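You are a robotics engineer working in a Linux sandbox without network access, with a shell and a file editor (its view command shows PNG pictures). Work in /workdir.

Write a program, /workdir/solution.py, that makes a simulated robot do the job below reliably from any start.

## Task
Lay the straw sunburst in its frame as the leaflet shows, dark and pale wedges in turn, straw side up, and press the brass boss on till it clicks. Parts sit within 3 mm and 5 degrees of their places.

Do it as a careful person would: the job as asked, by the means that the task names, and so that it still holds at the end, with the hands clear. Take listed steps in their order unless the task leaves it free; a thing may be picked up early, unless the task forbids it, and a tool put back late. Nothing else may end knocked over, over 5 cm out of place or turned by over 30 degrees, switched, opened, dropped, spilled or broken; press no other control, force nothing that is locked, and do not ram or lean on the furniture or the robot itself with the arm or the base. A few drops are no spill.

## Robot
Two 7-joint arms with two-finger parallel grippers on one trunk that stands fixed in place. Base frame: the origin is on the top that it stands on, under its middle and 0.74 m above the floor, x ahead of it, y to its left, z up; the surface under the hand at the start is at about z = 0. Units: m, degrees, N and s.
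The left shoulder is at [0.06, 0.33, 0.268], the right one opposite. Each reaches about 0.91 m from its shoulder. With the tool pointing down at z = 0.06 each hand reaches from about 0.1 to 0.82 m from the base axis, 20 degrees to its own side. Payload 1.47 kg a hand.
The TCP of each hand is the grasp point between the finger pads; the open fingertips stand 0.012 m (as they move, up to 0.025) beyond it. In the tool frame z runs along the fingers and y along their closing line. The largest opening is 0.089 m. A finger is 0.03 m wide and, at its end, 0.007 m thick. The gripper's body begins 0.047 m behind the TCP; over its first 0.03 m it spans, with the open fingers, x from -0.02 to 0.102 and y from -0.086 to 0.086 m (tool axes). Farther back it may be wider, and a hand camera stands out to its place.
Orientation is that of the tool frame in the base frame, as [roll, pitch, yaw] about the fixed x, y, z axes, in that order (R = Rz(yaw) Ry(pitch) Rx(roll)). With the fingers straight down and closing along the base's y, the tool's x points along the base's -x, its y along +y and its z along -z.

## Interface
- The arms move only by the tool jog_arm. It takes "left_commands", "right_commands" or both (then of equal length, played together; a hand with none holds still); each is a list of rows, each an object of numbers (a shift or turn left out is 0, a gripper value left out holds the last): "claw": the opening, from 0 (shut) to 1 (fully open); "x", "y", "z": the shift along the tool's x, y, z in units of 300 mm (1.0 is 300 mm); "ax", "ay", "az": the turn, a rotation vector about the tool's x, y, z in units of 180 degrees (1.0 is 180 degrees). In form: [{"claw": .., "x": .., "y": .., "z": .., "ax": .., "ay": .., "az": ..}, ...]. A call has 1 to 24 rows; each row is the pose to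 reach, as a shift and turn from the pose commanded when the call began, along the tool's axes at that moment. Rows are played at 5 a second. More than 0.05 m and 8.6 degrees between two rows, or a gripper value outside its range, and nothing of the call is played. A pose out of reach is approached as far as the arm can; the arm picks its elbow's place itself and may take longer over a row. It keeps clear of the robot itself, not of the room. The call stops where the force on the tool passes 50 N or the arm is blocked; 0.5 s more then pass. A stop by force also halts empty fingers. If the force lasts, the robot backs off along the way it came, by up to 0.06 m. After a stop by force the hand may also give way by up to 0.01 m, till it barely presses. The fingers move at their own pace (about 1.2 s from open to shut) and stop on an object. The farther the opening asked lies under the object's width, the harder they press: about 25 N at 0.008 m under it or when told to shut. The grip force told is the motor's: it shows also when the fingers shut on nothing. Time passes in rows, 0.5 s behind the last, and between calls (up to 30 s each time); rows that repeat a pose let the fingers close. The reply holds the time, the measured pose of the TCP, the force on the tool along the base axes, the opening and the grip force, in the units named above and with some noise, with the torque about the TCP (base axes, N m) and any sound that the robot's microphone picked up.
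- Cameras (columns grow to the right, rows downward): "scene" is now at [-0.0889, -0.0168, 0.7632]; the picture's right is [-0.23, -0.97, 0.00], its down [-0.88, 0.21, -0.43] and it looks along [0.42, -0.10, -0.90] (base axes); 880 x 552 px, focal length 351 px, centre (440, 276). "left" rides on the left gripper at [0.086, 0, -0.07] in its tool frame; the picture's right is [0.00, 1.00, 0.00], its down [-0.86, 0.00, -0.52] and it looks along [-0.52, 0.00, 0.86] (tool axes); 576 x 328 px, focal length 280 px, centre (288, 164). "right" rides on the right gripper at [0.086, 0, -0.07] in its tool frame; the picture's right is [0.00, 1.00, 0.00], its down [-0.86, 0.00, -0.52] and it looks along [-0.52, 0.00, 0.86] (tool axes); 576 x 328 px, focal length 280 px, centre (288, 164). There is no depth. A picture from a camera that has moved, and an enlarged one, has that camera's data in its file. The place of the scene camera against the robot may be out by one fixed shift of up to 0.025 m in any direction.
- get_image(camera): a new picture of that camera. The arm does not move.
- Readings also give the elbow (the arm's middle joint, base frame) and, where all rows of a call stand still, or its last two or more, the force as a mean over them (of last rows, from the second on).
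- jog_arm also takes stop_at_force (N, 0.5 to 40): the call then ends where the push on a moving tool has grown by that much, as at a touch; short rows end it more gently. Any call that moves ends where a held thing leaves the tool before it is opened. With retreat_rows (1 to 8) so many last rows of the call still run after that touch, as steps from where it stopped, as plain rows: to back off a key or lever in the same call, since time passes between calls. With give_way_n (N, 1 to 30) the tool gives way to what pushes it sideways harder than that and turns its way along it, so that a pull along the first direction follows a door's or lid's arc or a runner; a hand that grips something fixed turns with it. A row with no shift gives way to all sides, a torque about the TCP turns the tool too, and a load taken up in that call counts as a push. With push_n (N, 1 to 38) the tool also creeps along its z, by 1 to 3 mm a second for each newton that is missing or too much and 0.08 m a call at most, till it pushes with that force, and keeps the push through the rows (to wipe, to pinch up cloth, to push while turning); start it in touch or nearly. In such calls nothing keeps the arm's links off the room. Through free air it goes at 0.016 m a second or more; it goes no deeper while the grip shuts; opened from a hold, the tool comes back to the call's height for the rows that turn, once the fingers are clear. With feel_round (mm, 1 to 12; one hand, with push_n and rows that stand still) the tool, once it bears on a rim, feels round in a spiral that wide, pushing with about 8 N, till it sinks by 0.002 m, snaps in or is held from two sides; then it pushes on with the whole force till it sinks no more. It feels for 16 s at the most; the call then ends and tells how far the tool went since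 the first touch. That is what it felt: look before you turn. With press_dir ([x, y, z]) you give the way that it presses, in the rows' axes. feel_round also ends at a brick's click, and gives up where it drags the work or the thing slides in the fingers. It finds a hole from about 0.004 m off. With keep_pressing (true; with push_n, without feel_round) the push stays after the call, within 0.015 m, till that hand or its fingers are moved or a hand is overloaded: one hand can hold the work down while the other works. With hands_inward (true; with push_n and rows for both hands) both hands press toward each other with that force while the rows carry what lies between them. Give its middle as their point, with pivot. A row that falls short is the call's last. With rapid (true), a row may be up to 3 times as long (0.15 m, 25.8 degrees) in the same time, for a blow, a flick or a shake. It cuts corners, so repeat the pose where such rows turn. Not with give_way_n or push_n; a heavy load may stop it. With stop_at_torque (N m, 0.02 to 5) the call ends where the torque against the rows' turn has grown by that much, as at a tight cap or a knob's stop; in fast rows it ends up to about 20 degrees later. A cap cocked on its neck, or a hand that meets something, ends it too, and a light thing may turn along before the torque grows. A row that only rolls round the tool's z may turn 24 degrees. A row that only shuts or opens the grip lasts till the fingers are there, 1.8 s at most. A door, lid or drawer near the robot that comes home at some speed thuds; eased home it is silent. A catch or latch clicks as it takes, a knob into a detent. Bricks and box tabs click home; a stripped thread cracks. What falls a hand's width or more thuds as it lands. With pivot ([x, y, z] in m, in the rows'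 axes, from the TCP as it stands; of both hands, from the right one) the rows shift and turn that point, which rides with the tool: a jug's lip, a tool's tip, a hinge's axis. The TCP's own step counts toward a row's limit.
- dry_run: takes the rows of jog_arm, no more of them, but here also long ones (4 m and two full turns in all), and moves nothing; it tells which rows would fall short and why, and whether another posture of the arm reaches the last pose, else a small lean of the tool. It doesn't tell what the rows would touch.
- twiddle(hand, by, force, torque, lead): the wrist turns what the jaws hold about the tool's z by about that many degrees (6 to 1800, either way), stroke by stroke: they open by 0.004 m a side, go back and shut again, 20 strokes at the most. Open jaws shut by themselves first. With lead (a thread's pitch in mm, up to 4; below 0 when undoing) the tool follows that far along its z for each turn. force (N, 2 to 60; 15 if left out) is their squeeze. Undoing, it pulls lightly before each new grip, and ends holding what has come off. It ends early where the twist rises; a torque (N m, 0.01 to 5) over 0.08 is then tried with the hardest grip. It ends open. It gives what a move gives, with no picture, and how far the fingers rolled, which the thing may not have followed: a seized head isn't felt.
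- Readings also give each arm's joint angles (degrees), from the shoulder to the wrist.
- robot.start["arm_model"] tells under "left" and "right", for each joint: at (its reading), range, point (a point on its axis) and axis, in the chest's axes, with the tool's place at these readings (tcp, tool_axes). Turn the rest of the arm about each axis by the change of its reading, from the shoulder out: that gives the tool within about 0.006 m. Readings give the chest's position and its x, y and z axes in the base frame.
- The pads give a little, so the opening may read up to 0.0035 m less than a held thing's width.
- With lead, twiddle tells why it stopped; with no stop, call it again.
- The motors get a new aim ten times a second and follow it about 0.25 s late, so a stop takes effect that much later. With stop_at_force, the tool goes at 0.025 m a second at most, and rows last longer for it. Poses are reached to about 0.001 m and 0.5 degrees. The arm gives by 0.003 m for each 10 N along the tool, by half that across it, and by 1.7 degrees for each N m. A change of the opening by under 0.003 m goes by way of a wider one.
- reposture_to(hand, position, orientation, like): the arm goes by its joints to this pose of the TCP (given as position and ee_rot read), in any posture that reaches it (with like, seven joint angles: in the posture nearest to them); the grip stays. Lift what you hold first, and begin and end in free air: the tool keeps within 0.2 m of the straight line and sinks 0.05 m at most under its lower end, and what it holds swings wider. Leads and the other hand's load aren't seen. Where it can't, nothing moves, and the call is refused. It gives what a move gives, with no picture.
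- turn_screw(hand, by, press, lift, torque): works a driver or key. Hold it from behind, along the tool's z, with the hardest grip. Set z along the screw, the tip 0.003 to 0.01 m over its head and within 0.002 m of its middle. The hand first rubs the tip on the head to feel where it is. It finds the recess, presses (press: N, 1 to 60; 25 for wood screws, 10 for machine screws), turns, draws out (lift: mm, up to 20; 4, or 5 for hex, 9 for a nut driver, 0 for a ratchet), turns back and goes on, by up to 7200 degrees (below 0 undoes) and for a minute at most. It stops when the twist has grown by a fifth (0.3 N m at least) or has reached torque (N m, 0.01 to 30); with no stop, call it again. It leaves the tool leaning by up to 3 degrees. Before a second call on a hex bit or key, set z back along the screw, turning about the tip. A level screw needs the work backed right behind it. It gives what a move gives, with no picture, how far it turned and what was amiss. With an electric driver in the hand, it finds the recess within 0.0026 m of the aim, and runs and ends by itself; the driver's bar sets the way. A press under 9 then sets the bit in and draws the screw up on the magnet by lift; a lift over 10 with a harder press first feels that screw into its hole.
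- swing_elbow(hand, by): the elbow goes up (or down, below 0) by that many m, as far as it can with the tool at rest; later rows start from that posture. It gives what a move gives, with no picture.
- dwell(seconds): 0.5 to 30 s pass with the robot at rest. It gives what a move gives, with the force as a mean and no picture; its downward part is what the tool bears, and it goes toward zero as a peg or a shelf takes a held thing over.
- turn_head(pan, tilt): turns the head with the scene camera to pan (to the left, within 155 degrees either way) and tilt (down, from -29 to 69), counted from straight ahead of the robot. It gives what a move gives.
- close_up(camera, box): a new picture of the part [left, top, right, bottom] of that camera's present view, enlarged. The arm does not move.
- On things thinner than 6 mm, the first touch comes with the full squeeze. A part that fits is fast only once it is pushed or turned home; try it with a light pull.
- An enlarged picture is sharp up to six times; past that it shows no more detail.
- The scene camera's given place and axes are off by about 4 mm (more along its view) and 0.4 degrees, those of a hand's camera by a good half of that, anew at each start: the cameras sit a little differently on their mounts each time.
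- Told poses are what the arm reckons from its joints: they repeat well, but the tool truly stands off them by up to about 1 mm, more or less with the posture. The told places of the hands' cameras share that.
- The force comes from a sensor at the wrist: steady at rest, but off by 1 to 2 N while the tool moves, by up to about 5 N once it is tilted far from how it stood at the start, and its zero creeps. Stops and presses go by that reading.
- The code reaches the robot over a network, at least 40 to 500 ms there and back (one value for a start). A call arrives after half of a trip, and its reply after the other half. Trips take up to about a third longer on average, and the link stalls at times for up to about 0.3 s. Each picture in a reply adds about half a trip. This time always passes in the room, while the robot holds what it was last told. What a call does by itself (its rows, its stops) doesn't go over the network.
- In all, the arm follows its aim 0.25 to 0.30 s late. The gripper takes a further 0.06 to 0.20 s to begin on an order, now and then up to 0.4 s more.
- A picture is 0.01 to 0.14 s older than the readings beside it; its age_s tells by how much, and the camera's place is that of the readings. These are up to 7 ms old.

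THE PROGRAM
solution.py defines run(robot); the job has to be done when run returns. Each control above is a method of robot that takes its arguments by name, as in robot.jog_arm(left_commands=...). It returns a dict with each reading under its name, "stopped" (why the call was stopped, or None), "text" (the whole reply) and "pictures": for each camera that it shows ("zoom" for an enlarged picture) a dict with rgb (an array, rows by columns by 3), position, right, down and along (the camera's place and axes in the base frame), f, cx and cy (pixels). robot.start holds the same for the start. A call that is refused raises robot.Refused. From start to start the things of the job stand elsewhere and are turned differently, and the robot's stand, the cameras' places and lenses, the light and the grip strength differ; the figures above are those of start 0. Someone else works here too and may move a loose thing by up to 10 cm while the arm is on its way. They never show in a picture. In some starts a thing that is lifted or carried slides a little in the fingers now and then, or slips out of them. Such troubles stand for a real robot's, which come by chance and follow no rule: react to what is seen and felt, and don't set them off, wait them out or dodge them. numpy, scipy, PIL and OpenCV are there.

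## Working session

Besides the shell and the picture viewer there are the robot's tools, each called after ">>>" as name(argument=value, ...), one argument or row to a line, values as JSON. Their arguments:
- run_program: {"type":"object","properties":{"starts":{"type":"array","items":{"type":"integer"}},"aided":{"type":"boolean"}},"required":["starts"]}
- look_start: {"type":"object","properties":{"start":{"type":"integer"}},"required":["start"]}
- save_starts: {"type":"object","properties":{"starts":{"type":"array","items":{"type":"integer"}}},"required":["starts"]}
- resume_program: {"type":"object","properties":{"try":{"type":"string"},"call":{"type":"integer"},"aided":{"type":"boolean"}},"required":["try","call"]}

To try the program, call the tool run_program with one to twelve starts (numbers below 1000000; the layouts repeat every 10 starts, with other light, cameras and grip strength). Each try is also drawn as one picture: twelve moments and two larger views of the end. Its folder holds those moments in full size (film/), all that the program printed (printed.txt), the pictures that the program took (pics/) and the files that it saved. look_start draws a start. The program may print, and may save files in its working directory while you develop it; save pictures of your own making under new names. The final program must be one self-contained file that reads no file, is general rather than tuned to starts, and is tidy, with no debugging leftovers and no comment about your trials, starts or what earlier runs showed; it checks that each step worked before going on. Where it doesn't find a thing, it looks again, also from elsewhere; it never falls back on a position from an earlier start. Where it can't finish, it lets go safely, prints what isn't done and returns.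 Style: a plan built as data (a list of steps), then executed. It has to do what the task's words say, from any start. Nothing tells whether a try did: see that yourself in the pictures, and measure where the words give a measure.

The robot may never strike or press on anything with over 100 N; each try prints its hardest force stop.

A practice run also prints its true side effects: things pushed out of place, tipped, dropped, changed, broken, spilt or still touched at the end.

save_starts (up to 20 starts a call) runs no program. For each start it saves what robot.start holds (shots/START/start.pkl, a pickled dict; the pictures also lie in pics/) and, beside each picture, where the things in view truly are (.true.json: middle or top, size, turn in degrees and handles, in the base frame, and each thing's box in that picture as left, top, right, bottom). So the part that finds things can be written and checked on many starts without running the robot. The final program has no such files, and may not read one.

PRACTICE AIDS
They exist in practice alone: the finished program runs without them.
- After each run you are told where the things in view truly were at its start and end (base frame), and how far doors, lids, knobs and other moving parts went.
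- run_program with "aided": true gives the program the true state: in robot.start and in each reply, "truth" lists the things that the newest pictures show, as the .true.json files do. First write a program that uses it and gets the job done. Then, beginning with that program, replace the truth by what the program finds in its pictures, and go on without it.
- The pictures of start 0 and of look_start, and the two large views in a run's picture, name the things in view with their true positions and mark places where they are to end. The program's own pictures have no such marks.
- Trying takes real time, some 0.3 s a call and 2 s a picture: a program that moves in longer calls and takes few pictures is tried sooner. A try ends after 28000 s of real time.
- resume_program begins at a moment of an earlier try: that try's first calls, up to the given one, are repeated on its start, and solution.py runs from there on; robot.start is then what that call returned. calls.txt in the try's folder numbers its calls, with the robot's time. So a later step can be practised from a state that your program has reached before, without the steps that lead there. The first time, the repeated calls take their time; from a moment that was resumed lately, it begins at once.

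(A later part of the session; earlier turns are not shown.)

```bash
cd /workdir && cat src/d_find.py; cat devtail.py; cat dev.py; cat sub.py
```

```text
# ---------------------------------------------------------------------------------------------
# Finding the parts, the frame and the leaflet
# ---------------------------------------------------------------------------------------------

def straw_mask(picture):
    r, g, b = picture.smooth.transpose(2, 0, 1)
    return (g - r > 0.14 * g + 4) & (b - r > 0.10 * b + 4) & (b < 1.55 * g)


def brass_mask(picture):
    r, g, b = picture.smooth.transpose(2, 0, 1)
    yellow = (g - b > 0.62 * g + 4) & (g > 0.60 * r) & (g < 1.1 * r)
    rib = int(0.0018 * picture.focal / picture.eye[2])
    return grown(~grown(~yellow, rib), rib)


def mask_for(picture, shape):
    return brass_mask(picture) if shape is BOSS else straw_mask(picture)


def wood_mask(picture):
    r, g, b = picture.smooth.transpose(2, 0, 1)
    return (r > 1.12 * b + 2) & (r > 1.05 * g)


def glare_mask(picture):
    r, g, b = picture.smooth.transpose(2, 0, 1)
    return (np.minimum(r, b) > 150) & (r < 1.12 * b)


@dataclass(eq=False)
class Sighting:
    """A loose part. `doubt` is about how far its outline may be from the true one.

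    A stray has just been traced and may lie anyhow; all others lie flat and upright on the table.
    """
    shape: object
    place: np.ndarray
    doubt: float
    stray: bool = False

    @property
    def scene(self):
        return [(self.shape.solid, self.place)]

    def overlaps(self, other):
        outline = carried(self.place, stacked(dotted(self.shape.outline, 0.005), 0.005))
        return apart(self.place, other.place) < 0.02 or room_for(outline, other.scene) < -0.003


class OutlineMatcher:
    """Lays outlines of level parts over a colour mask."""

    CAP, HIDDEN = 0.004, 0.002

    def __init__(self, picture, mask, hidden):
        self.picture, self.mask, self.hidden = picture, mask, hidden
        border = grown(mask, 1) & ~mask & ~hidden
        distance = cv2.distanceTransform((~border).astype(np.uint8), cv2.DIST_L2, cv2.DIST_MASK_PRECISE)
        self.distance = np.where(mask, 0.5 - distance, 0.5 + distance)

    def misfits(self, shape, trials):
        """The misfit of a shape at each trial (x, y, yaw), and the share of its outline that is hidden."""
        corners = shape.outline[:, 0] + 1j * shape.outline[:, 1]
        sides = np.roll(corners, -1) - corners
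        counts = np.ceil(np.abs(sides) / 0.008).astype(int)
        points = np.concatenate([c + s * (np.arange(n) + 0.5) / n for c, s, n in zip(corners, sides, counts)])
        turn = np.exp(1j * np.radians(trials[:, 2:]))
        points = points * turn + trials[:, :1] + 1j * trials[:, 1:2]
        outward = -1j * np.repeat(sides, counts) * turn
        facing = (outward.conj() * (complex(*self.picture.eye[:2]) - points)).real > 0
        points = np.stack([points.real, points.imag, ~facing * shape.height], -1)
        pixels = self.picture.project(points)
        where = [pixels[..., 1] - 0.5, pixels[..., 0] - 0.5]
        size = np.linalg.norm(points[:, :1] - self.picture.eye, axis=-1) / self.picture.focal
        off = np.minimum(np.abs(map_coordinates(self.distance, where, order=1)) * size, self.CAP)
        unseen = map_coordinates(self.hidden, where, order=0, cval=True)
        return np.where(unseen, self.HIDDEN, off).mean(1), unseen.mean(1)

    def off_tone(self, shape, place):
        """From 0 to 1, how far a wedge's top is too pale or too dark for its shape."""
        pixels = self.picture.project(carried(place, stacked(dotted(0.6 * shape.outline, 0.004), shape.height)))
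        colours = sampled(self.picture.smooth, pixels)[map_coordinates(self.mask, pixels.T[::-1] - 0.5, order=0)]
        if shape is BOSS or not len(colours):
            return 0.0
        paleness = np.median(colours[:, 0] / colours[:, 1]) - 0.5
        return np.clip(-10 * paleness if shape.pale else 10 * paleness, 0.0, 1.0)

    def best(self, shape, spots):
        """The best fit of a shape with its middle at or near one of some spots."""
        yaws = [0.0] if shape is BOSS else np.arange(0.0, 360.0, 8.0)
        trials = np.array([(x, y, yaw) for x, y in spots for yaw in yaws])
        trials = trials[np.argsort(self.misfits(shape, trials)[0])[:6]]
        moves = np.array(list(product((0, -1, 1), repeat=3))) * (0.003, 0.003, 3.0)
        for size in (1.0, 1.0, 1.0, 0.5, 0.5, 0.25, 0.25):
            around = trials[:, None] + moves * size
            misfit = self.misfits(shape, around.reshape(-1, 3))[0].reshape(len(trials), -1)
            trials = around[np.arange(len(trials)), misfit.argmin(1)]
        misfit, hidden = self.misfits(shape, trials)
        x, y, yaw = trials[misfit.argmin()]
        place = pose(x, y, 0.0, yaw)
        pixel = np.linalg.norm(self.picture.eye - place[:3, 3]) / self.picture.focal
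        sighting = Sighting(shape, place, misfit.min() + 0.4 * pixel + 0.001 * self.off_tone(shape, place))
        return sighting, hidden[misfit.argmin()]


def find_parts(picture, shapes, ignore, may_lie_at):
    """The parts of some shapes (wedges, or the boss) on the table, but for what `ignore` covers."""
    covered = picture.cover(ignore + picture.fingers, 2)
    mask = mask_for(picture, shapes[0]) & ~covered
    glare = grown(glare_mask(picture), 2) & ~mask
    matcher, wood = OutlineMatcher(picture, mask, covered | glare), wood_mask(picture)
    found, left = [], mask.copy()
    joined = mask | (glare & grown(mask, int(0.008 * picture.focal / picture.eye[2])))
    count, labels = cv2.connectedComponents(joined.astype(np.uint8))
    for label in np.flatnonzero(np.bincount(labels[mask], minlength=count) >= 12):
        blob = labels == label
        ring = grown(blob, 5) & ~grown(blob, 2) & ~matcher.hidden
        if (ring & wood).sum() <= 0.5 * ring.sum():
            continue
        for _ in range(3):
            points = picture.on_level(np.argwhere(blob & left)[:, ::-1] + 0.5, 0.007)
            area = (np.linalg.norm(points - picture.eye, axis=1) ** 2).sum() / picture.focal ** 2
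            if not 0.0004 < area < 0.014 or len(points) < 12 or not may_lie_at(points.mean(0)):
                break
            middle = points.mean(0)
            spots = np.vstack([np.unique(np.round(points[:, :2] / 0.008), axis=0) * 0.008, middle[:2]])
            spots = spots[np.argsort(np.linalg.norm(spots - middle[:2], axis=1))[:25 if area < 0.005 else 200]]
            best, hidden = min((matcher.best(shape, spots) for shape in shapes), key=lambda fit: fit[0].doubt)
            inside = picture.cover(best.scene) & ~matcher.hidden
            if (inside & left).sum() <= 0.6 * inside.sum():
                break
            left &= ~grown(inside, 2)
            if best.doubt < 0.0037:
                found.append(Sighting(best.shape, best.place, best.doubt + 0.004 * hidden))
    return found


def is_gone(picture, part, ignore):
    """Whether a picture shows bare wood where a part lay."""
    if not picture.inside(picture.project(carried(part.place, part.shape.solid.corners))).all():
        return False
    outline = picture.cover(part.scene)
    bare = wood_mask(picture) & ~mask_for(picture, part.shape) & ~picture.cover(ignore + picture.fingers, 2)
    return (outline & bare).sum() > 0.7 * outline.sum()


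def straw_share(pictures, shape, place, scene):
    """How much of a wedge's top shows straw, of what some pictures show of it."""
    points = carried(place, np.vstack([stacked(dotted(size * shape.outline, 0.004), shape.height) for size in (0.3, 0.6)]))
    straw = []
    for picture in pictures:
        pixels = picture.project(points)
        shown = picture.inside(pixels, 2) & (picture.expected(scene, pixels)[0] > np.linalg.norm(points - picture.eye, axis=1) - 0.001)
        columns, rows = pixels[shown].astype(int).T
        straw += list(straw_mask(picture)[rows, columns][~grown(glare_mask(picture), 6)[rows, columns]])
    return np.mean(straw) if straw else 0.0


MAP_STEP = 0.004
MAP_X, MAP_Y = np.meshgrid(np.arange(0.0, 0.9, MAP_STEP), np.arange(-0.8, 0.8, MAP_STEP), indexing="ij")


def best_places(picture, level, borders, yaws):
    """The poses, best first, at which a level figure is brighter inside than outside all its borders.

    Each border is a line from one point to another, with the inside on its left.
    """
    pixels = picture.project(np.stack([MAP_X, MAP_Y, np.full_like(MAP_X, level)], -1))
    view = np.log(sampled(picture.smooth, pixels).mean(-1) + 20).astype(np.float32)
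    span = np.ceil(np.abs(borders).max() * 1.5 / MAP_STEP)
    u, v = np.meshgrid(*[np.arange(-span, span + 1) * MAP_STEP] * 2, indexing="ij")
    results = []
    for yaw in yaws:
        scores = []
        for (ax, ay), (bx, by) in borders:
            line = complex(bx - ax, by - ay)
            local = ((u + 1j * v) * np.exp(-1j * np.radians(yaw)) - complex(ax, ay)) * abs(line) / line
            strip = (local.real > 0) & (local.real < abs(line)) & (np.abs(local.imag) < 0.016)
            inner, outer = strip & (local.imag > 0), strip & (local.imag <= 0)
            scores.append(cv2.filter2D(view, -1, np.float32(inner / inner.sum() - outer / outer.sum())))
        score = np.min(scores, axis=0)
        spot = np.unravel_index(score.argmax(), score.shape)
        results.append((score[spot], pose(MAP_X[spot], MAP_Y[spot], 0, yaw)))
    return [place for _, place in sorted(results, key=lambda result: -result[0])]


def find_body(picture, solids, guesses, lift):
    """The best fit from some guesses, or None. The camera's height may be off by `lift`."""
    spread = (0.02, 0.02, lift, 1e-3, 1e-3, 10.0)
    fit = max((fit_pose([picture], whole(solids), guess, spread=spread, reaches=(10, 6, 4, 3, 2))
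               for guess in guesses), key=lambda fit: fit.count)
    return fit.place if fit.support > 0.62 and fit.count > 40 else None


def find_frame(picture, lift=1e-6):
    """The empty frame, by its light floor within a dark rim."""
    corners = rectangle(-HALF_X, HALF_X, -HALF_Y, HALF_Y)
    borders = list(zip(corners, np.roll(corners, -1, axis=0)))
    return find_body(picture, FRAME_SOLIDS, best_places(picture, FLOOR, borders, range(-90, 90, 4))[:3], lift)


def find_leaflet(picture):
    """The leaflet, by its white lower margin on the dark table."""
    corners = [(0.02, LEAFLET_HALF), (0, LEAFLET_HALF), (0, 0), (0, -LEAFLET_HALF), (0.02, -LEAFLET_HALF)]
    borders = list(zip(corners, corners[1:]))
    return find_body(picture, [LEAFLET], best_places(picture, 0.0, borders, range(-42, 43, 3))[:4], 0.002)


import time,pickle,base64,zlib
np.set_printoptions(precision=2,suppress=True,linewidth=200)
def mm(step): return np.r_[step[:3]*1e3,step[3:]]
CLOCK=[0,0,'']
SPENT=Counter(); T0=time.time(); RESUME=None
LOG=open('log.txt','w'); TRUTH=[None]; CASES=[0]; DROP=0.0; RNG=np.random.default_rng()
def dev(*a): print(f'[{CLOCK[0]:.0f}s #{CLOCK[1]} w{time.time()-T0:.0f}]',*[round(float(x),2) if isinstance(x,(float,np.floating)) else x for x in a],file=LOG,flush=True)
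def dev_case(job,pictures,shape,lead,arm):
    CASES[0]+=1; dev('case',CASES[0],shape.name)
    st=dev_state(job,-1); st.update(shape=shape.name,lead=lead,side=job.arms.index(arm),truth=TRUTH[-3:],
      pictures=[dict(jpg=cv2.imencode('.png',p.rgb.astype(np.uint8))[1],f=p.focal,centre=p.centre,camera=p.camera,tool=p.tool) for p in pictures])
    pickle.dump(st,open(f'case_{CASES[0]:02d}.pkl','wb'))
def dev_drop(job,arm,way):
    if RNG.random()>=DROP or tilt_of(arm.tool)>30 or tilt_of(way[-1])>30 or not job.over_frame(way[-1][:3,3]): return
    steps=in_steps([arm.tool]+way,0.03); near=[i for i,T in enumerate(steps) if job.over_frame(T[:3,3],0.02)]
    k=int(RNG.choice(near+near[:2])); wild=RNG.random()<0.4
    arm.move(steps[:k+1],pace=0.031)
    if wild: arm.move([raised(arm.tool,0.03)@motion([0,0,0,RNG.choice([-1,1])*RNG.uniform(25,40),0,0])])
    dev('INJECTED DROP',wild); arm.set_opening(FULL_OPENING); raise Trouble('injected drop')
def dev_time(): dev('time',{k:round(v) for k,v in SPENT.items()},'cpu',round(time.process_time()),'wall start',time.strftime('%H:%M:%S',time.gmtime(T0)))
def dev_stock(job,picture,found):
    dev('stock',len(job.loose),'found',' '.join(f"{s.shape.name.split()[-1]}({s.place[0,3]*1e3:.0f},{s.place[1,3]*1e3:.0f},{s.place[2,3]*1e3:.0f},{yaw_of(s.place):.0f};{s.doubt*1e3:.1f})" for s in found))
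def dev_state(job,index):
    return dict(index=index,call=CLOCK[1],frame=job.frame,leaflet=job.leaflet,frame_in_scene=job.frame_in_scene,laid=job.laid,
        loose=[(s.shape.name,s.place,s.doubt) for s in job.loose],arms=[(a.mount,a.frame,a.parked) for a in job.arms])
def dev_load(job,st):
    job.frame,job.leaflet,job.frame_in_scene,job.laid=st['frame'],st['leaflet'],st['frame_in_scene'],st['laid']
    by={s.name:s for s in SHAPES+[BOSS]}
    job.loose=[Sighting(by[n],p,d) for n,p,d in st['loose'] if n in by]
    for a,(m,f,pk) in zip(job.arms,st['arms']): a.mount,a.frame,a.parked=m,f,pk
def dev_step(job,index):
    if RESUME is not None:
        if index<RESUME['index']: return True
        if index==RESUME['index']: dev_load(job,RESUME); CLOCK[1]+=RESUME['call']
    pickle.dump(dev_state(job,index),open(f'state_{index:02d}.pkl','wb'))
    return False
class Spy:
    STD=('clock','left_','right_','chest','head pan','right joints','left joints','taken')
    def __init__(s,r):
        s.r=r; s.start=r.start; s.Refused=r.Refused
        if RESUME is not None:
            s.start={'arm_model':{'left':{'point':[[.06,.33,0]]},'right':{'point':[[.06,-.33,0]]}},**r.start,**s.dwell(seconds=0.5)}
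    def __getattr__(s,n):
        f=getattr(s.r,n)
        def g(**k):
            CLOCK[1]+=1; t=time.time()
            try: o=f(**k)
            finally: SPENT[n]+=time.time()-t; SPENT['n_'+n]+=1
            CLOCK[0]=o.get('clock',CLOCK[0])
            if n=='get_image': TRUTH.append(o.get('truth')); del TRUTH[:-4]
            if n=='dry_run':
                if 'every row' not in o['text']: dev('  dry:',o['text'][:130].replace('\n',' '))
            elif n not in ('close_up','get_image'):
                for l in o['text'].split('\n'):
                    if not l.startswith(s.STD) and 'changed by as much' not in l and 'the force' not in l[:60]: dev('  >>',n,l[:200])
            return o
        return g
import glob,json,pickle,time,sys
src=''.join(open(f).read() for f in sorted(glob.glob('/workdir/src/*.py')))
exec(compile(src,'solution','exec'))
def dev(*a): print(*[round(float(x),2) if isinstance(x,(float,np.floating)) else x for x in a])
np.set_printoptions(precision=2,suppress=True,linewidth=170)
CAM_IN_TOOL=np.eye(4); CAM_IN_TOOL[:3,:3]=Rotation.from_matrix(np.array([[0,1,0],[-.855,0,-.5186],[-.5186,0,.855]]).T).as_matrix(); CAM_IN_TOOL[:3,3]=[.0854,0,-.07]
def raw(path):
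    c=json.load(open(path[:-4]+'.json')); c['rgb']=cv2.imread(path)[:,:,::-1].copy(); return c
def pic(path,mount=np.eye(4),opening=0.0887):
    c=raw(path); p=Picture(c,mount)
    if 'scene' in path or opening is None: return p
    return Picture(c,mount,p.told@inverse(CAM_IN_TOOL),opening)
def draw(p,scene=(),matches=(),k=2,img=None):
    im=cv2.resize(p.rgb[:,:,::-1].astype(np.uint8),None,fx=k,fy=k,interpolation=cv2.INTER_CUBIC) if img is None else img
    for s,T in list(scene):
        for a,b in p.project(carried(T,s.edges)):
            cv2.line(im,tuple(np.round((a*k-.5)*16).astype(int).tolist()),tuple(np.round((b*k-.5)*16).astype(int).tolist()),(255,0,255),1,cv2.LINE_AA,4)
    for m in matches:
        for q,e in zip(m.pixels,m.errors()):
            cv2.circle(im,tuple((q*k).astype(int).tolist()),1,(0,255,0) if abs(e)<1 else (0,0,255),-1)
    return im
def sheet(ims,n,path='/workdir/tmp/a.png'):
    ims=list(ims)
    while len(ims)%n: ims.append(ims[0]*0)
    cv2.imwrite(path,np.vstack([np.hstack(ims[i:i+n]) for i in range(0,len(ims),n)]))
def mm(step): return np.r_[step[:3]*1e3,step[3:]]
def sub(p,pairs):
    s=open(p).read()
    for a,b in pairs:
        if isinstance(a,tuple):
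            i=s.index(a[0]); j=s.index(a[1],i) if a[1] else len(s); s=s[:i]+b+s[j:]
        else:
            assert a in s,(p,a); s=s.replace(a,b,1)
    open(p,'w').write(s)
```

```bash
cd /workdir && cat lg.sh; ls runs/017_start4 | head -50; ./lg.sh 017_start4 170 | grep -v stock | sed -n 1,400p | grep -n "" | sed -n 95,175p
```

```text
#!/bin/bash
# lg.sh RUN : brief log
grep -v -E '\] (stock|frame|choices|no |fit )' runs/$1*/log.txt | cut -c1-${2:-170}
calls.txt
case_01.pkl
film
film.png
log.txt
pics
printed.txt
solution.py
state_00.pkl
state_01.pkl
state_02.pkl
state_03.pkl
state_04.pkl
state_05.pkl
95:[498s #333 w855] chosen lay 1.0 (0, 0) grip [-23.    -1.87 -29.39] open 12.0 twist -67.29
96:[507s #339 w866] gripped 24.82 24.8 [ 0.24 -0.03  0.09  0.    0.1  -0.13] [  6.4  46.6  61.3 116.  -53.9  51.9 -32. ]
97:[513s #342 w882] held 0.74 113 [ 1.28  0.82 -0.67  0.    0.96 -0.24] tilt 0.78 op 24.8
98:[519s #347 w895] held 0.85 114 [ 0.48 -0.62  0.65 -0.   -0.96  0.19] tilt 0.91 op 24.8
99:[523s #350 w902] down 10.37 [  0.1   -0.34 -10.37  -0.06   0.11  -0.07] [-23.   10.5  54.8 143.9 -17.3  31.1  75.9]
100:[524s #352 w908] held 0.71 110 [-0.46  0.45 -0.93  0.    0.44 -0.21] tilt 0.34 op 24.8
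101:[530s #357 w921] held 0.71 113 [ 0.41 -0.09  0.71  0.01 -0.59  0.14] tilt 0.27 op 24.8
102:[533s #359 w928] held 0.72 113 [-0.02 -0.02  0.35 -0.01 -0.16  0.14] tilt 0.43 op 24.8
103:[538s #362 w937] down 10.57 [  0.11  -0.12 -10.58   0.14  -0.19  -0.19] [-23.2  10.4  54.9 144.  -15.8  31.1  74.6]
104:[539s #364 w941] held 0.76 118 [-0.39 -0.18 -1.39 -0.01  0.5  -0.3 ] tilt 0.11 op 24.8
105:[544s #369 w953] held 0.89 112 [ 0.66  0.24  1.04 -0.   -0.97  0.24] tilt 0.9 op 24.8
106:[548s #371 w960] down 9.98 [-0.87  0.01 -9.97  0.03  0.29 -0.11] [-23.   10.4  54.6 143.9 -15.8  31.2  74.4]
107:[549s #372 w963] TROUBLE it doesn't go down into its cell
108:[551s #375 w968] aside [320.   160.     0.     0.    -0.   126.88]
109:[561s #378 w985] put down -0.26
110:[566s #382 w992] part dark wedge 7 [320.46 160.61   0.     0.     0.   126.93] 3.0
111:[577s #386 w1008] chosen lay 2.38 (0, 0) grip [ -7.    -1.86 -29.05] open 12.0 twist -160.72
112:[581s #389 w1017] chosen lay 2.37 (0, 0) grip [ -7.    -1.86 -29.05] open 12.0 twist -160.49
113:[591s #395 w1028] gripped 32.03 32.0 [-0.23 -0.1  -0.85  0.1  -0.4  -0.21] [-26.3  -5.5  62.7 160.   13.3  22.8 151.1]
114:[597s #398 w1043] held 0.69 101 [-0.36  0.38 -0.06 -0.03  0.37 -0.15] tilt 0.43 op 32.0
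115:[603s #403 w1057] held 0.62 93 [-0.28 -0.32 -1.15 -0.01 -0.32 -0.1 ] tilt 0.35 op 32.0
116:[610s #407 w1069] down 9.41 [ 0.54  0.51 -9.41 -0.23 -0.08  0.19] [  6.8  48.7  55.6 101.4 -47.5  56.5  51.9]
117:[611s #409 w1074] held 0.69 100 [-0.43  0.2   0.21 -0.03  0.43  0.6 ] tilt 0.48 op 32.0
118:[617s #414 w1086] held 0.64 94 [-0.05 -0.28 -0.5  -0.02  0.46 -0.85] tilt 0.25 op 32.0
119:[623s #418 w1098] down 8.65 [-0.28  0.15 -8.66 -0.19  0.13 -0.16] [  6.8  47.3  54.8 103.1 -47.7  54.5  53.2]
120:[625s #420 w1104] held 0.7 101 [ 0.33  0.24  0.29 -0.04  0.62  0.77] tilt 0.68 op 32.0
121:[631s #425 w1117] held 0.73 103 [-0.32  0.24 -0.01 -0.03  0.4  -0.27] tilt 0.36 op 32.0
122:[637s #429 w1128] down 8.82 [ 0.53 -0.29 -8.81  0.16  0.11 -0.15] [  7.5  46.7  53.9 103.4 -48.1  53.7  53.2]
123:[638s #430 w1131] TROUBLE it doesn't go down into its cell
124:[641s #433 w1137] aside [ 260.   -300.      0.     -0.      0.     42.41]
125:[648s #436 w1150] put down -1.13
126:[653s #440 w1157] part dark wedge 7 [ 260.4  -299.91    0.      0.      0.     42.3 ] 3.0
127:[663s #444 w1170] chosen lay 4.73 (0, 0) grip [ -3.    -1.85 -28.93] open 12.0 twist -33.8
128:[665s #447 w1175] chosen lay 4.53 (0, 0) grip [ -3.    -1.85 -28.93] open 12.0 twist -33.47
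129:[674s #453 w1187] gripped 33.81 34.6 [ 0.37 -0.37 -0.57  0.    0.    0.41] [ 30.5 -31.4 -37.4 181.  -38.4  30.6 -10.2]
130:[678s #456 w1197] held 0.76 111 [-0.17  0.36  0.1   0.01  0.48  0.49] tilt 0.35 op 34.6
131:[684s #461 w1208] held 0.88 105 [ 0.12  0.22 -0.44  0.   -0.57 -0.17] tilt 0.7 op 34.6
132:[688s #465 w1217] down 9.9 [ 0.1  -0.2  -9.9   0.36  0.09  0.1 ] [ 47.6   7.6 -16.5 142.5   4.6  30.1  58.1]
133:[690s #467 w1223] held 0.73 108 [-0.21 -0.16  0.24 -0.    0.55 -0.09] tilt 0.77 op 34.6
134:[696s #472 w1236] held 0.71 107 [ 0.08  0.13 -0.12  0.   -0.34 -0.08] tilt 0.28 op 34.6
135:[702s #476 w1246] down 9.94 [ 0.58  0.02 -9.94 -0.15 -0.12  0.07] [ 47.3   7.8 -16.1 142.2   4.   30.6  58.5]
136:[703s #478 w1251] held 0.71 104 [ 0.09 -0.17  0.28 -0.    0.37  0.05] tilt 0.09 op 34.6
137:[709s #483 w1263] held 0.67 101 [ 0.07 -0.1  -0.05  0.01 -0.3   0.08] tilt 0.2 op 34.6
138:[713s #485 w1271] down 10.17 [  0.22   0.21 -10.17   0.04   0.19   0.04] [ 47.1   7.6 -15.9 142.6   3.4  30.   59. ]
139:[714s #486 w1274] TROUBLE it doesn't go down into its cell
140:[716s #489 w1279] aside [300.   140.     0.    -0.    -0.   178.64]
141:[728s #493 w1299] put down -0.13
142:[733s #497 w1306] part dark wedge 7 [299.71 140.15   0.     0.     0.   178.69] 3.0
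143:[733s #498 w1307] chosen lay 1.5 (0, 0) grip [-27.    -1.85 -29.44] open 12.0 twist -118.38
144:[735s #501 w1311] chosen lay 1.5 (0, 0) grip [-27.    -1.85 -29.44] open 12.0 twist -118.59
145:[744s #507 w1321] gripped 22.97 22.3 [-0.76 -0.65 -0.06  0.1  -0.2  -0.16] [  43.7   30.9   17.5  111.9  -14.4   39.4 -108.9]
146:[752s #511 w1341] held 0.79 123 [ 0.24  0.73 -2.35 -0.   -0.06 -1.36] tilt 0.11 op 22.3
147:[758s #516 w1352] held 0.71 105 [ 0.44 -0.46  1.48  0.01  0.34  0.09] tilt 0.47 op 22.3
148:[761s #520 w1361] held 0.74 120 [ 0.89  0.11  0.97 -0.01 -0.66  0.27] tilt 0.5 op 22.3
149:[765s #522 w1367] down 10.1 [  0.     0.01 -10.1    0.11   0.38   0.16] [ 41.6   5.4  -7.5 145.1   2.   29.4  61.6]
150:[767s #524 w1372] held 0.73 116 [-0.88 -0.44 -0.92 -0.01  0.21 -0.1 ] tilt 0.25 op 22.3
151:[773s #529 w1383] held 0.77 124 [ 0.75  0.38  0.96 -0.   -0.43  0.18] tilt 0.16 op 22.3
152:[774s #531 w1387] held 0.67 109 [ 0.12  0.06 -0.25 -0.01 -0.06  0.04] tilt 0.21 op 22.3
153:[778s #533 w1394] down 10.11 [ -0.08  -0.22 -10.11   0.09   0.15   0.04] [ 41.1   5.5  -7.1 144.8   2.9  29.9  60.8]
154:[779s #535 w1399] held 0.75 117 [-0.45  0.3  -0.63 -0.    0.7  -0.4 ] tilt 0.94 op 22.3
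155:[785s #540 w1409] held 0.86 111 [ 0.35 -0.13  0.97 -0.01 -0.87  0.4 ] tilt 0.72 op 22.3
156:[788s #542 w1414] down 10.29 [  0.11  -0.41 -10.29   0.18  -0.18   0.06] [ 40.5   5.7  -6.9 144.5   3.8  30.1  59.7]
157:[790s #543 w1417] TROUBLE it doesn't go down into its cell
158:[792s #546 w1422] aside [320.   160.     0.     0.    -0.   126.31]
159:[801s #549 w1436] put down 0.11
160:[807s #553 w1442] part dark wedge 7 [319.98 159.88   0.     0.     0.   125.96] 3.0
161:[816s #557 w1454] chosen lay 2.63 (180, 0) grip [-15.    -1.85 -29.25] open 12.0 twist 19.59
162:[819s #560 w1459] chosen lay 2.63 (180, 0) grip [-15.    -1.85 -29.25] open 12.0 twist 19.63
163:[827s #566 w1469] gripped 28.39 28.8 [ 0.5  -0.09  0.25 -0.2   0.   -0.05] [ 20.9  -1.3  13.5 158.6   1.2  22.7 -20.6]
164:[834s #569 w1483] held 0.77 48 [-2.02 -0.15 -0.74  0.06 -5.57 -1.11] tilt 5.47 op 28.8
165:[840s #574 w1495] held 0.84 51 [ 0.51 -0.13 -0.03  0.01 -0.25 -0.28] tilt 0.43 op 28.8
166:[845s #578 w1510] down 8.83 [ 0.89 -0.37 -8.79 -0.03 -0.53  0.32] [  27.4   37.9   29.2   99.2  -19.5   53.1 -144.4]
167:[846s #580 w1516] held 0.66 41 [ 2.18 -0.08  0.5  -0.    0.13  0.3 ] tilt 0.62 op 28.8
168:[850s #583 w1525] held 0.84 49 [-0.55  0.96 -0.42 -0.02  0.36  0.99] tilt 0.17 op 28.8
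169:[852s #586 w1531] held 0.91 52 [ 0.45  0.62 -0.12 -0.    0.08  0.47] tilt 0.11 op 28.8
170:[857s #590 w1540] down 9.22 [ 0.57  0.04 -9.2  -0.36  0.23 -0.01] [  27.3   37.8   29.7   99.4  -20.    53.7 -145.1]
171:[859s #592 w1544] held 0.75 46 [ 0.05  0.32 -0.6  -0.    0.19  1.64] tilt 0.26 op 28.8
172:[864s #597 w1554] held 0.93 53 [ 0.01 -0.15  0.38  0.01 -0.3  -0.89] tilt 0.59 op 28.8
173:[869s #601 w1565] down 8.69 [ 0.29  0.29 -8.69 -0.05 -0.37 -0.2 ] [  26.9   37.9   30.    99.6  -20.5   53.  -145.5]
174:[870s #602 w1568] TROUBLE it doesn't go down into its cell
175:[872s #605 w1574] aside [ 260.   -320.     -0.      0.      0.    173.28]
```

```bash
cd /workdir && ./lg.sh 017_start5 190 | grep -v stock | sed -n '/===== boss/,$p' | head -90; cat t14.py
```

```text
[1311s #772 w2145] ===== boss
[1311s #772 w2145] part brass boss [ 493.75 -109.5     0.      0.      0.      6.  ] 2.95
[1311s #773 w2146] chosen lay 0.0 (0, 0) grip [  0.     0.   -24.47] open 12.0 twist 20.93
[1316s #776 w2153] chosen lay 0.0 (0, 0) grip [  0.     0.   -24.47] open 12.0 twist 23.68
[1326s #781 w2163] gripped 54.0 53.9 [ 0.06  0.51 -0.83 -0.3   0.2  -0.05] [ 25.5  22.    1.3 125.6  -1.7  32.4  25. ]
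[1330s #784 w2172] held 0.76 61 [-5.22  0.76 -5.93  0.03 -1.68 -0.  ] tilt 1.6 op 53.9
[1334s #788 w2180] held 0.77 62 [ 0.03 -0.08 -0.08  0.01 -0.38  0.  ] tilt 0.21 op 53.9
[1340s #791 w2189] boss down 2.46
[1340s #792 w2191] held 0.75 60 [ 0.28  0.12  0.83  0.01 -0.18  0.  ] tilt 0.15 op 53.9
[1340s #792 w2191] boss at [-0.01  0.1  30.92 -0.23 -0.06 25.93]
[1358s #800 w2211] press 15 7.84 [ 4.12  0.26 -6.54  0.2   0.3  -0.08] [False, False]
[1361s #801 w2216] press 25 7.84 [ 5.1   0.07 -6.04  0.1   0.5   0.02] [False, False]
[1364s #802 w2220] press 38 7.84 [ 8.27 -0.5  -5.24  0.1   1.   -0.08] [False, False]
[1364s #802 w2220] TROUBLE it hasn't clicked
[1365s #803 w2223] TROUBLE the right arm stopped short (None)
[1366s #804 w2224] ===== boss
[1379s #814 w2240] case 3 brass boss
[1379s #814 w2242] traced [0.74 0.77 0.75 0.67] [0.48 0.5  0.42 0.42] [0.88 0.87 0.88 0.87] 186 lie 0 tilt 12.19 [ 366.11 -180.35   31.32] 39.24
[1379s #814 w2242] part brass boss [ 366.11 -180.35   31.32   -1.58   12.33   38.82] 1.0
[1379s #815 w2244] chosen lay 0.0 (0, 0) grip [  0.     0.   -24.47] open 12.0 twist -13.2
[1394s #822 w2255] gripped 54.0 53.7 [-0.18  0.48  0.98 -0.1  -0.18  0.05] [ 29.3   3.9  -3.2 143.1  -0.1  45.3 -12.7]
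[1397s #825 w2260] held 0.85 68 [ 0.21  0.13  0.57 -0.03  0.6   0.  ] tilt 0.76 op 53.7
[1401s #829 w2267] held 0.78 60 [-0.58  0.2  -0.26 -0.03  0.6  -0.  ] tilt 0.62 op 53.7
[1406s #831 w2273] boss down 5.69
[1408s #832 w2277]   >> jog_arm the right tool went since the first touch: [0.0, 0.0, -0.0011]
[1408s #832 w2277]   >> jog_arm heard: snap
[1408s #832 w2277]   >> jog_arm stopped in row 7 (right hand): it sank and bears again, or is held from two sides; the commanded pose is now the measured one
[1408s #832 w2277] felt stopped in row 7 (right hand): it sank and bears again, or is held from two sides; the commanded pose is now the measured one [-0.52  0.31  1.1   0.33 -0.32 -0.22]
[1408s #833 w2279] held 0.92 46 [-8.    0.21 -4.26  0.   -0.67  0.  ] tilt 0.48 op 53.7
[1408s #833 w2279] boss at [-7.62 -3.87 22.48  0.33 -0.26 26.36]
[1411s #834 w2282]   >> jog_arm heard: pop
[1411s #835 w2284] held 0.77 64 [-1.42  0.04 -0.83  0.   -1.25 -0.  ] tilt 1.63 op 53.7
[1415s #839 w2292] held 0.74 62 [ 0.02 -0.23  0.36 -0.   -0.53 -0.  ] tilt 0.76 op 53.7
[1423s #843 w2302] boss down 2.66
[1423s #844 w2303] held 0.77 65 [ 0.61  0.38  0.38  0.01 -0.07  0.  ] tilt 0.17 op 53.7
[1423s #844 w2304] boss at [-0.45  1.02 30.86  0.09 -0.07 26.21]
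[1440s #852 w2321] press 15 7.74 [ 4.7  -0.01 -6.24 -0.1   1.   -0.18] [True, False]
[1442s #853 w2326] press 25 7.74 [ 6.09  0.11 -5.54  0.    1.2  -0.18] [True, False]
[1445s #854 w2330] press 38 7.74 [ 7.83 -0.27 -5.04 -0.1   1.4  -0.08] [True, False]
[1445s #854 w2330] TROUBLE it hasn't clicked
[1447s #855 w2333] time {'jog_arm': 1844, 'n_jog_arm': 614, 'reposture_to': 119, 'n_reposture_to': 31, 'turn_head': 1, 'n_turn_head': 1, 'get_image': 218, 'n_get_image': 136, 'dry_run': 89, 
exec(open('dev.py').read())
from holds import holds
import sys
[setattr(s.solid,'mirrors_under',float(sys.argv[1])) for s in SHAPES]; SPREAD=eval(sys.argv[2]); verbose=len(sys.argv)>3
R=[];SE=[]
for run in [f'017_start{s}' for s in (1,2,3,4,5)]:
    for H in holds(run,globals())[:22]:
        if not H['pics'] or (run.endswith('4') and H['call']>220): continue
        side=int('left' in H['pics'][0][0]); mount,F,_=H['arms'][side]; sh=H['shape']
        panel=moved(whole(FRAME_SOLIDS)+[(shape_for(c).solid,seat_of(c)) for c in H['laid']],F); rows=[]
        for path,op,call in H['pics'][:4]:
            p=pic(path,mount,op); guess=p.tool@H['held']
            f=fit_pose([p],whole([sh.solid]),guess,panel,SPREAD if sh is not BOSS else SPREAD[:5]+(1e-3,))
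            st=mm(step_between(guess,f.place))
            if sh is BOSS: st[:3]=(inverse(p.tool)@f.place-H['held'])[:3,3]*1e3
            rows.append(np.r_[st,f.support,f.count,0,(op-H['opening'])*1e3])
        rows=np.array(rows); tr=np.nan
        if H['seated']:
            q=pic(H['seated'][0],mount); c=int(H['cell']); fs=fit_pose([q],whole([sh.solid]),F@seat_of(c),panel,(0.003, 0.003, 1e-6, 1e-3, 1e-3, 3.0), (5, 3, 2))
            tr=mm(step_between(at_height(q.tool@H['held'],FLOOR),fs.place))[0]; SE.append((sh.pale,H['heading'],*mm(step_between(F@seat_of(c),fs.place))[[0,1,5]],fs.support,fs.count,tr-rows[-1,0]))
        R.append((H['heading'],rows,tr,sh is BOSS,fs.support if H['seated'] else np.nan))
        if verbose: print(run[-1],H['cell'],H['call'],'LR'[1-side],H['heading'],'x',rows[:,0],'tr',round(tr,2),'y',rows[:,1].round(1),'sup',rows[:,6],int(rows[0,7]),'bl',rows[:,8].round(1),'dop',rows[-1,9].round(1),H['downs'])
for hd in (0,180):
    S=[r for r in R if r[0]==hd and not r[3] and len(r[1])>1]
    d=np.array([r[1][1,0]-r[1][0,0] for r in S]); dy=np.array([r[1][1,1]-r[1][0,1] for r in S]); dw=np.array([r[1][1,5]-r[1][0,5] for r in S]);e=np.array([r[1][-1,0]-r[2] for r in S]); e=e[np.isfinite(e)]
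    f=lambda v:(np.median(v).round(2).item(),np.percentile(np.abs(v-np.median(v)),80).round(2).item())
    A=np.array([r[1][1] for r in S if abs(r[1][1,9])<.3]); print('  dev from anchor x,y,yaw',f(A[:,0]),f(A[:,1]),f(A[:,5]),'support pct',np.percentile(np.concatenate([r[1][:2,6] for r in S]),[0,5,20,50]),'seated',np.nanpercentile([r[4] for r in S],[0,5,20,50]))
    print(hd,len(S),'second-first x',f(d),'y',f(dy),'yaw',f(dw),'vs seated',f(e))

SE=np.array(SE)
for pale in (0,1):
    A=SE[(SE[:,0]==pale)&(SE[:,1]==0)]; print('seated pale',pale,'mean',A[:,2:].mean(0),'sd',A[:,2:].std(0))
```

```bash
cd /workdir && ./lg.sh 017_start3 200 | grep -n "" | grep -B6 -A22 -m1 "robot's body" | cut -c1-220; echo; for s in 1 2 3; do ./lg.sh 017_start$s 170 | sed -n '/===== boss/,$p' | head -16; done
```

```text
1:[40s #18 w60] calibrated left 0.85 4816 [ 349.   -191.01   -0.     -0.      0.      0.03] [ 0.3   0.54 -1.83  0.21 -0.07 -0.03]
2:[66s #29 w94] calibrated right 0.85 5052 [ 349.72 -190.24   -0.     -0.      0.      0.06] [ 1.21  2.18 -0.23 -0.1  -0.01 -0.01]
3:[74s #35 w112] ===== 1
4:[74s #35 w112] part dark wedge 1 [ 134.   -212.5     0.      0.      0.    -47.25] 1.27
5:[78s #37 w116]   dry: right hand would fall short: row 2, 3 (row 2: the arm would meet the robot's body; short by 0.029 m and 0.0 degrees; another postu
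6:[78s #38 w118] chosen shift 10.36 (150, 8) grip [-39.59  -5.88 -28.46] open 12.0 twist -31.65
7:[85s #42 w128] chosen shift 10.32 (150, 8) grip [-39.59  -5.88 -28.46] open 12.0 twist -31.14
8:[93s #48 w138] gripped 27.15 16.0 [ 0.43  0.66 -0.51 -0.02  0.3  -0.17] [118.3 -59.3 -69.3 179.6 -66.9  66.9  14.2]
9:[95s #50 w141] aside [140.   -40.     0.    -0.    -0.   139.56]
10:[106s #54 w158] put down -0.07
11:[111s #58 w164] part dark wedge 1 [414.5  328.75   0.     0.     0.   -33.25] 2.2
12:[120s #62 w176] chosen lay 0.0 (0, 0) grip [-15.     1.85 -29.25] open 12.0 twist 34.16
13:[121s #65 w180] chosen lay 0.0 (0, 0) grip [-15.     1.85 -29.25] open 12.0 twist 34.85
14:[129s #71 w189] gripped 28.39 28.4 [-0.77 -0.54 -1.05  0.    0.2  -0.25] [  5.8   1.1  -7.  155.4   0.7  23.4 -35.3]
15:[135s #74 w200] held 0.92 130 [-0.61 -0.42 -0.91  0.06  0.81 -0.21] tilt 0.63 op 28.4
16:[139s #79 w205] held 0.79 115 [-0.17 -0.66 -0.88  0.05 -0.06  0.  ] tilt 0.4 op 28.4
17:[146s #83 w216] down -1.9 [-0.16  0.26  1.9   0.14  0.26 -0.05] [ 47.   38.3  10.8  96.  -10.8  46.7  93.1]
18:[150s #87 w223] seated 1 0.87 78 [ 0.37  0.44 -0.   -0.   -0.    0.5 ]
19:[150s #87 w223] off seat 1 [0.54 0.8  0.  ]
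20:[150s #87 w223] ===== 15
21:[150s #87 w223] part dark wedge 7 [ 107.54 -569.3     0.      0.      0.     92.  ] 1.8
22:[160s #91 w236] chosen lay 1.5 (180, 0) grip [-15.    -1.85 -29.25] open 12.0 twist 8.32
23:[166s #95 w244] chosen lay 1.5 (180, 0) grip [-15.    -1.85 -29.25] open 12.0 twist 9.08
24:[175s #101 w253] gripped 28.39 28.4 [ 0.19 -0.5  -0.45  0.1  -0.3  -0.22] [-52.1 -15.3 -33.6 170.8 -21.1  23.8  23. ]
25:[188s #106 w275] held 0.76 52 [ 0.53 -0.5  -0.2   0.   -0.27  0.37] tilt 0.07 op 28.4
26:[192s #111 w283] held 0.82 46 [ 1.28  1.29 -1.43 -0.   -0.69 -0.22] tilt 0.76 op 28.4
27:[195s #115 w290] held 0.77 44 [-3.33 -0.66  0.46  0.01 -0.2   0.19] tilt 0.57 op 28.4

[1027s #654 w1725] ===== boss
[1027s #654 w1725] part brass boss [ 458.25 -239.25    0.      0.      0.      6.75] 2.93
[1027s #655 w1729] chosen lay 0.0 (120, 0) grip [  0.     0.   -24.47] open 12.0 twist -113.92
[1037s #659 w1739] chosen lay 0.0 (120, 0) grip [  0.     0.   -24.47] open 8.0 twist -111.49
[1046s #665 w1751] gripped 54.0 54.1 [-0.26  0.04 -0.73 -0.    0.2   0.13] [  14.5   12.    -1.7  141.4    1.1   26.7 -112.3]
[1050s #668 w1762] held 0.86 63 [ 0.39 -1.49  0.13  0.    0.26 -0.  ] tilt 0.18 op 54.1
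[1054s #672 w1769] held 0.82 61 [ 0.07 -0.3  -0.23 -0.03 -0.05 -0.  ] tilt 0.21 op 54.1
[1060s #676 w1780] boss down 6.36
[1062s #677 w1784]   >> jog_arm the right tool went since the first touch: [-0.0002, -0.0002, -0.0008]
[1062s #677 w1784]   >> jog_arm heard: snap
[1062s #677 w1784]   >> jog_arm stopped in row 7 (right hand): it sank and bears again, or is held from two sides; the commanded pose is now the measured one
[1062s #677 w1784] felt stopped in row 7 (right hand): it sank and bears again, or is held from two sides; the commanded pose is now the measured one [-0.   -0.25  0.44  
[1062s #678 w1786] held 0.83 62 [ 0.1   0.02 -0.25 -0.02 -0.14 -0.  ] tilt 0.2 op 54.1
[1062s #678 w1786] boss at [ -0.27  -0.02  27.55  -0.2   -0.03 -81.9 ]
[1078s #686 w1806] press 15 -0.46 [ 0.25 -0.15  0.56 -0.2   0.   -0.04] [True, False]
[1084s #689 w1815] time {'jog_arm': 1467, 'n_jog_arm': 499, 'reposture_to': 86, 'n_reposture_to': 23, 'turn_head': 1, 'n_turn_head': 1, 'get_image': 157, 'n_get_image': 1
[1070s #685 w1756] ===== boss
[1070s #685 w1756] part brass boss [ 533.  -149.     0.     0.     0.     4.5] 0.87
[1070s #686 w1756] chosen lay 0.08 (150, 0) grip [  0.     0.   -24.47] open 12.0 twist -133.55
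[1073s #689 w1761] chosen lay 0.03 (150, 0) grip [  0.     0.   -24.47] open 12.0 twist -131.61
[1082s #694 w1771] gripped 54.0 53.6 [-0.11 -0.15 -0.43  0.    0.2  -0.01] [  27.6   25.5   -6.7  120.2    5.3   34.7 -135.4]
[1088s #697 w1786] held 0.87 66 [ 0.96 -0.91  0.34 -0.02 -0.24 -0.  ] tilt 0.43 op 53.6
[1092s #701 w1794] held 0.79 60 [ 0.38 -0.19 -0.42 -0.02 -0.27  0.  ] tilt 0.07 op 53.6
[1098s #705 w1807] boss down 1.28
[1098s #706 w1809] held 0.76 50 [ 2.24 -1.85 -2.92 -0.   -4.5  -0.  ] tilt 4.57 op 53.6
[1098s #706 w1809] boss at [  -2.34   -0.52   26.26   -4.94   -2.7  -123.93]
[1112s #713 w1825]   >> jog_arm heard: snap
[1115s #714 w1829] press 15 0.04 [ 1.01 -0.23  0.76  0.1  -0.2   0.05] [True, False]
[1122s #717 w1837] time {'jog_arm': 1431, 'n_jog_arm': 492, 'reposture_to': 110, 'n_reposture_to': 32, 'turn_head': 1, 'n_turn_head': 1, 'get_image': 175, 'n_get_image': 
[1019s #741 w1749] ===== boss
[1019s #741 w1749] part brass boss [ 487.75 -247.5     0.      0.      0.     -7.5 ] 1.83
[1019s #742 w1750] chosen lay 1.91 (225, 0) grip [  0.     0.   -24.51] open 8.0 twist 153.41
[1027s #746 w1763] chosen lay 1.74 (225, 0) grip [  0.     0.   -24.51] open 12.0 twist 150.62
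[1036s #752 w1773] gripped 53.79 53.2 [ 0.18  0.12 -0.49  0.   -0.   -0.01] [ -6.9  16.2  17.  136.1  -9.8  28.7 157.8]
[1042s #756 w1787] held 0.83 64 [ 0.83  0.58  0.21  0.01 -0.03 -0.  ] tilt 0.25 op 53.2
[1045s #760 w1793] held 0.79 60 [ 0.63  0.23 -0.19  0.01 -0.25 -0.  ] tilt 0.49 op 53.2
[1050s #764 w1802] boss down 5.94
[1052s #765 w1808]   >> jog_arm the right tool went since the first touch: [0.0, 0.0001, -0.0013]
[1052s #765 w1808]   >> jog_arm heard: snap
[1052s #765 w1808]   >> jog_arm stopped in row 10 (right hand): it sank and bears again, or is held from two sides; the commanded pose is now the measured one
[1052s #765 w1808] felt stopped in row 10 (right hand): it sank and bears again, or is held from two sides; the commanded pose is now the measured one [ 0.23 -0.35  1.16 
[1052s #766 w1810] held 0.67 53 [ 0.36  0.03  0.38  0.03 -0.14  0.  ] tilt 0.5 op 53.2
[1052s #766 w1810] boss at [ -0.46   0.34  27.18   0.71   0.01 161.29]
[1068s #774 w1829] press 15 -0.66 [ 0.94 -0.6   0.76 -0.1   0.1   0.04] [True, False]
[1074s #777 w1836] time {'jog_arm': 1452, 'n_jog_arm': 547, 'reposture_to': 104, 'n_reposture_to': 28, 'turn_head': 1, 'n_turn_head': 1, 'get_image': 162, 'n_get_image': 
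```

```bash
cd /workdir && cat t11.py; cat holds.py; cat pn.py; ls runs/*/case_*.pkl
```

```text
from dev import *
d='runs/014_start0/pics/'
mount=motion(np.r_[np.array([-.2,.82,-.36])*1e-3,0,-.03,0])
F=pose(.30054,-.14024,0,-.21)
scene=moved(whole(FRAME_SOLIDS)+[(shape_for(c).solid,seat_of(c)) for c in range(16) if c!=10],F)
P=[pic(d+f'{n}_right.png',mount) for n in (663,679)]
t=time.time(); T=trace(P,SHAPES[2],pose(.22,-.1),scene); print(time.time()-t)
sheet([draw(p,[(SHAPES[2].solid,T)] if T is not None else [],k=1) for p in P],2)
sh=SHAPES[2]
L=pose(.1716,-.0902,0,-72.15)@inverse(sh.lies[1])
f=fit_pose(P,whole([sh.solid]),L,scene,(.01,.01,1e-6,1e-3,1e-3,5)); print(f.support,f.count,mm(step_between(L,f.place)))
ims=[]
for p in P:
    e=Evidence(p,scene,sh.solid); skin,faces=sh.solid.skin(960)
    print(4*e.merits(np.array([f.place,T]),carried_by_each([f.place,T],skin),faces))
    pts=carried(f.place,skin); n=sh.solid.planes[faces,:3]@f.place[:3,:3].T; fac=(unit(p.eye-pts)*n).sum(1)
    for k in set(faces):
        m=(faces==k)&(fac>.1)
        if m.any():
            r,c,_=e.cells(pts[m]); print(k,sh.solid.shades(f.place)[k],np.median(sampled(p.smooth,p.project(pts[m])),0),e.gains[:,r,c].mean(1))
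    c=p.project(f.place[:3,3]).astype(int); im=draw(p,[(sh.solid,f.place)],[match_edges(p,[(sh.solid,f.place)],scene,3)],k=3); ims.append(im[max(0,c[1]*3-300):max(0,c[1]*3-300)+560,c[0]*3-280:c[0]*3+280])
sheet(ims,2)
import re,pickle,glob,numpy as np
from pn import pic_of
def holds(run,G):
    SH={s.name:s for s in G['SHAPES']+[G['BOSS']]}; out=[]; laid=[]; H=None
    st=pickle.load(open(f'runs/{run}/state_04.pkl','rb'))
    vec=lambda s:np.array(s.split(),float)
    for l in open(f'runs/{run}/log.txt'):
        m=re.match(r'\[\d+s #(\d+) w\d+\] (.*)',l)
        if not m: continue
        call,t=int(m[1]),m[2]
        if m:=re.match(r'===== (\S+)',t): cell=m[1]
        if m:=re.match(r'part (.*?) \[',t): sh=SH[m[1]]
        if m:=re.match(r'chosen (\S+) \S+ \((\S+), (\S+)\) grip \[(.*?)\]',t): ch=m
        if m:=re.match(r'gripped (\S+) (\S+) \[(.*?)\]',t):
            if ch[1]!='lay': H=None; continue
            gs=[g for g in G['grips_for'](sh,0,'lay') if g.attitude[0]==int(ch[2])]
            g=min(gs,key=lambda g:np.linalg.norm(G['step_between'](G['DOWN'],g.tool)[:3]*1e3-vec(ch[4])))
            s=vec(m[3]); s[:3]/=1e3; held=np.linalg.inv(G['motion'](s))@g.held; held=G['pose'](y=(g.held-held)[1,3])@held
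            H=dict(run=run,cell=cell,shape=sh,held=held,opening=float(m[2])/1e3,heading=int(ch[2]),pics=[],laid=list(laid),arms=st['arms'],downs=[],seated=None,call=call); out.append(H)
        if (m:=re.match(r'held .* op (\S+)',t)) and H: H['pics'].append((pic_of(run,call),float(m[1])/1e3,call))
        if (m:=re.match(r'down (\S+)',t)) and H: H['downs'].append(float(m[1]))
        if (m:=re.match(r'seated (\d+) (\S+) \d+ \[(.*?)\]',t)) and H: H['seated']=(pic_of(run,call),vec(m[3])); laid.append(int(m[1]))
    return out
import glob,os
def pic_of(run,call):
    """path of the picture taken by call number"""
    calls=[int(l.split()[0]) for l in open(f'runs/{run}/calls.txt') if 'get_image' in l or 'close_up' in l]
    pics=sorted((p for p in glob.glob(f'runs/{run}/pics/*.png') if not os.path.basename(p).startswith('000')),key=lambda p:int(os.path.basename(p).split('_')[0]))
    assert len(calls)==len(pics),(len(calls),len(pics))
    return pics[calls.index(call)]
runs/017_start1/case_01.pkl
runs/017_start2/case_01.pkl
runs/017_start2/case_02.pkl
runs/017_start2/case_03.pkl
runs/017_start3/case_01.pkl
runs/017_start3/case_02.pkl
runs/017_start3/case_03.pkl
runs/017_start3/case_04.pkl
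runs/017_start4/case_01.pkl
runs/017_start5/case_01.pkl
runs/017_start5/case_02.pkl
runs/017_start5/case_03.pkl
```

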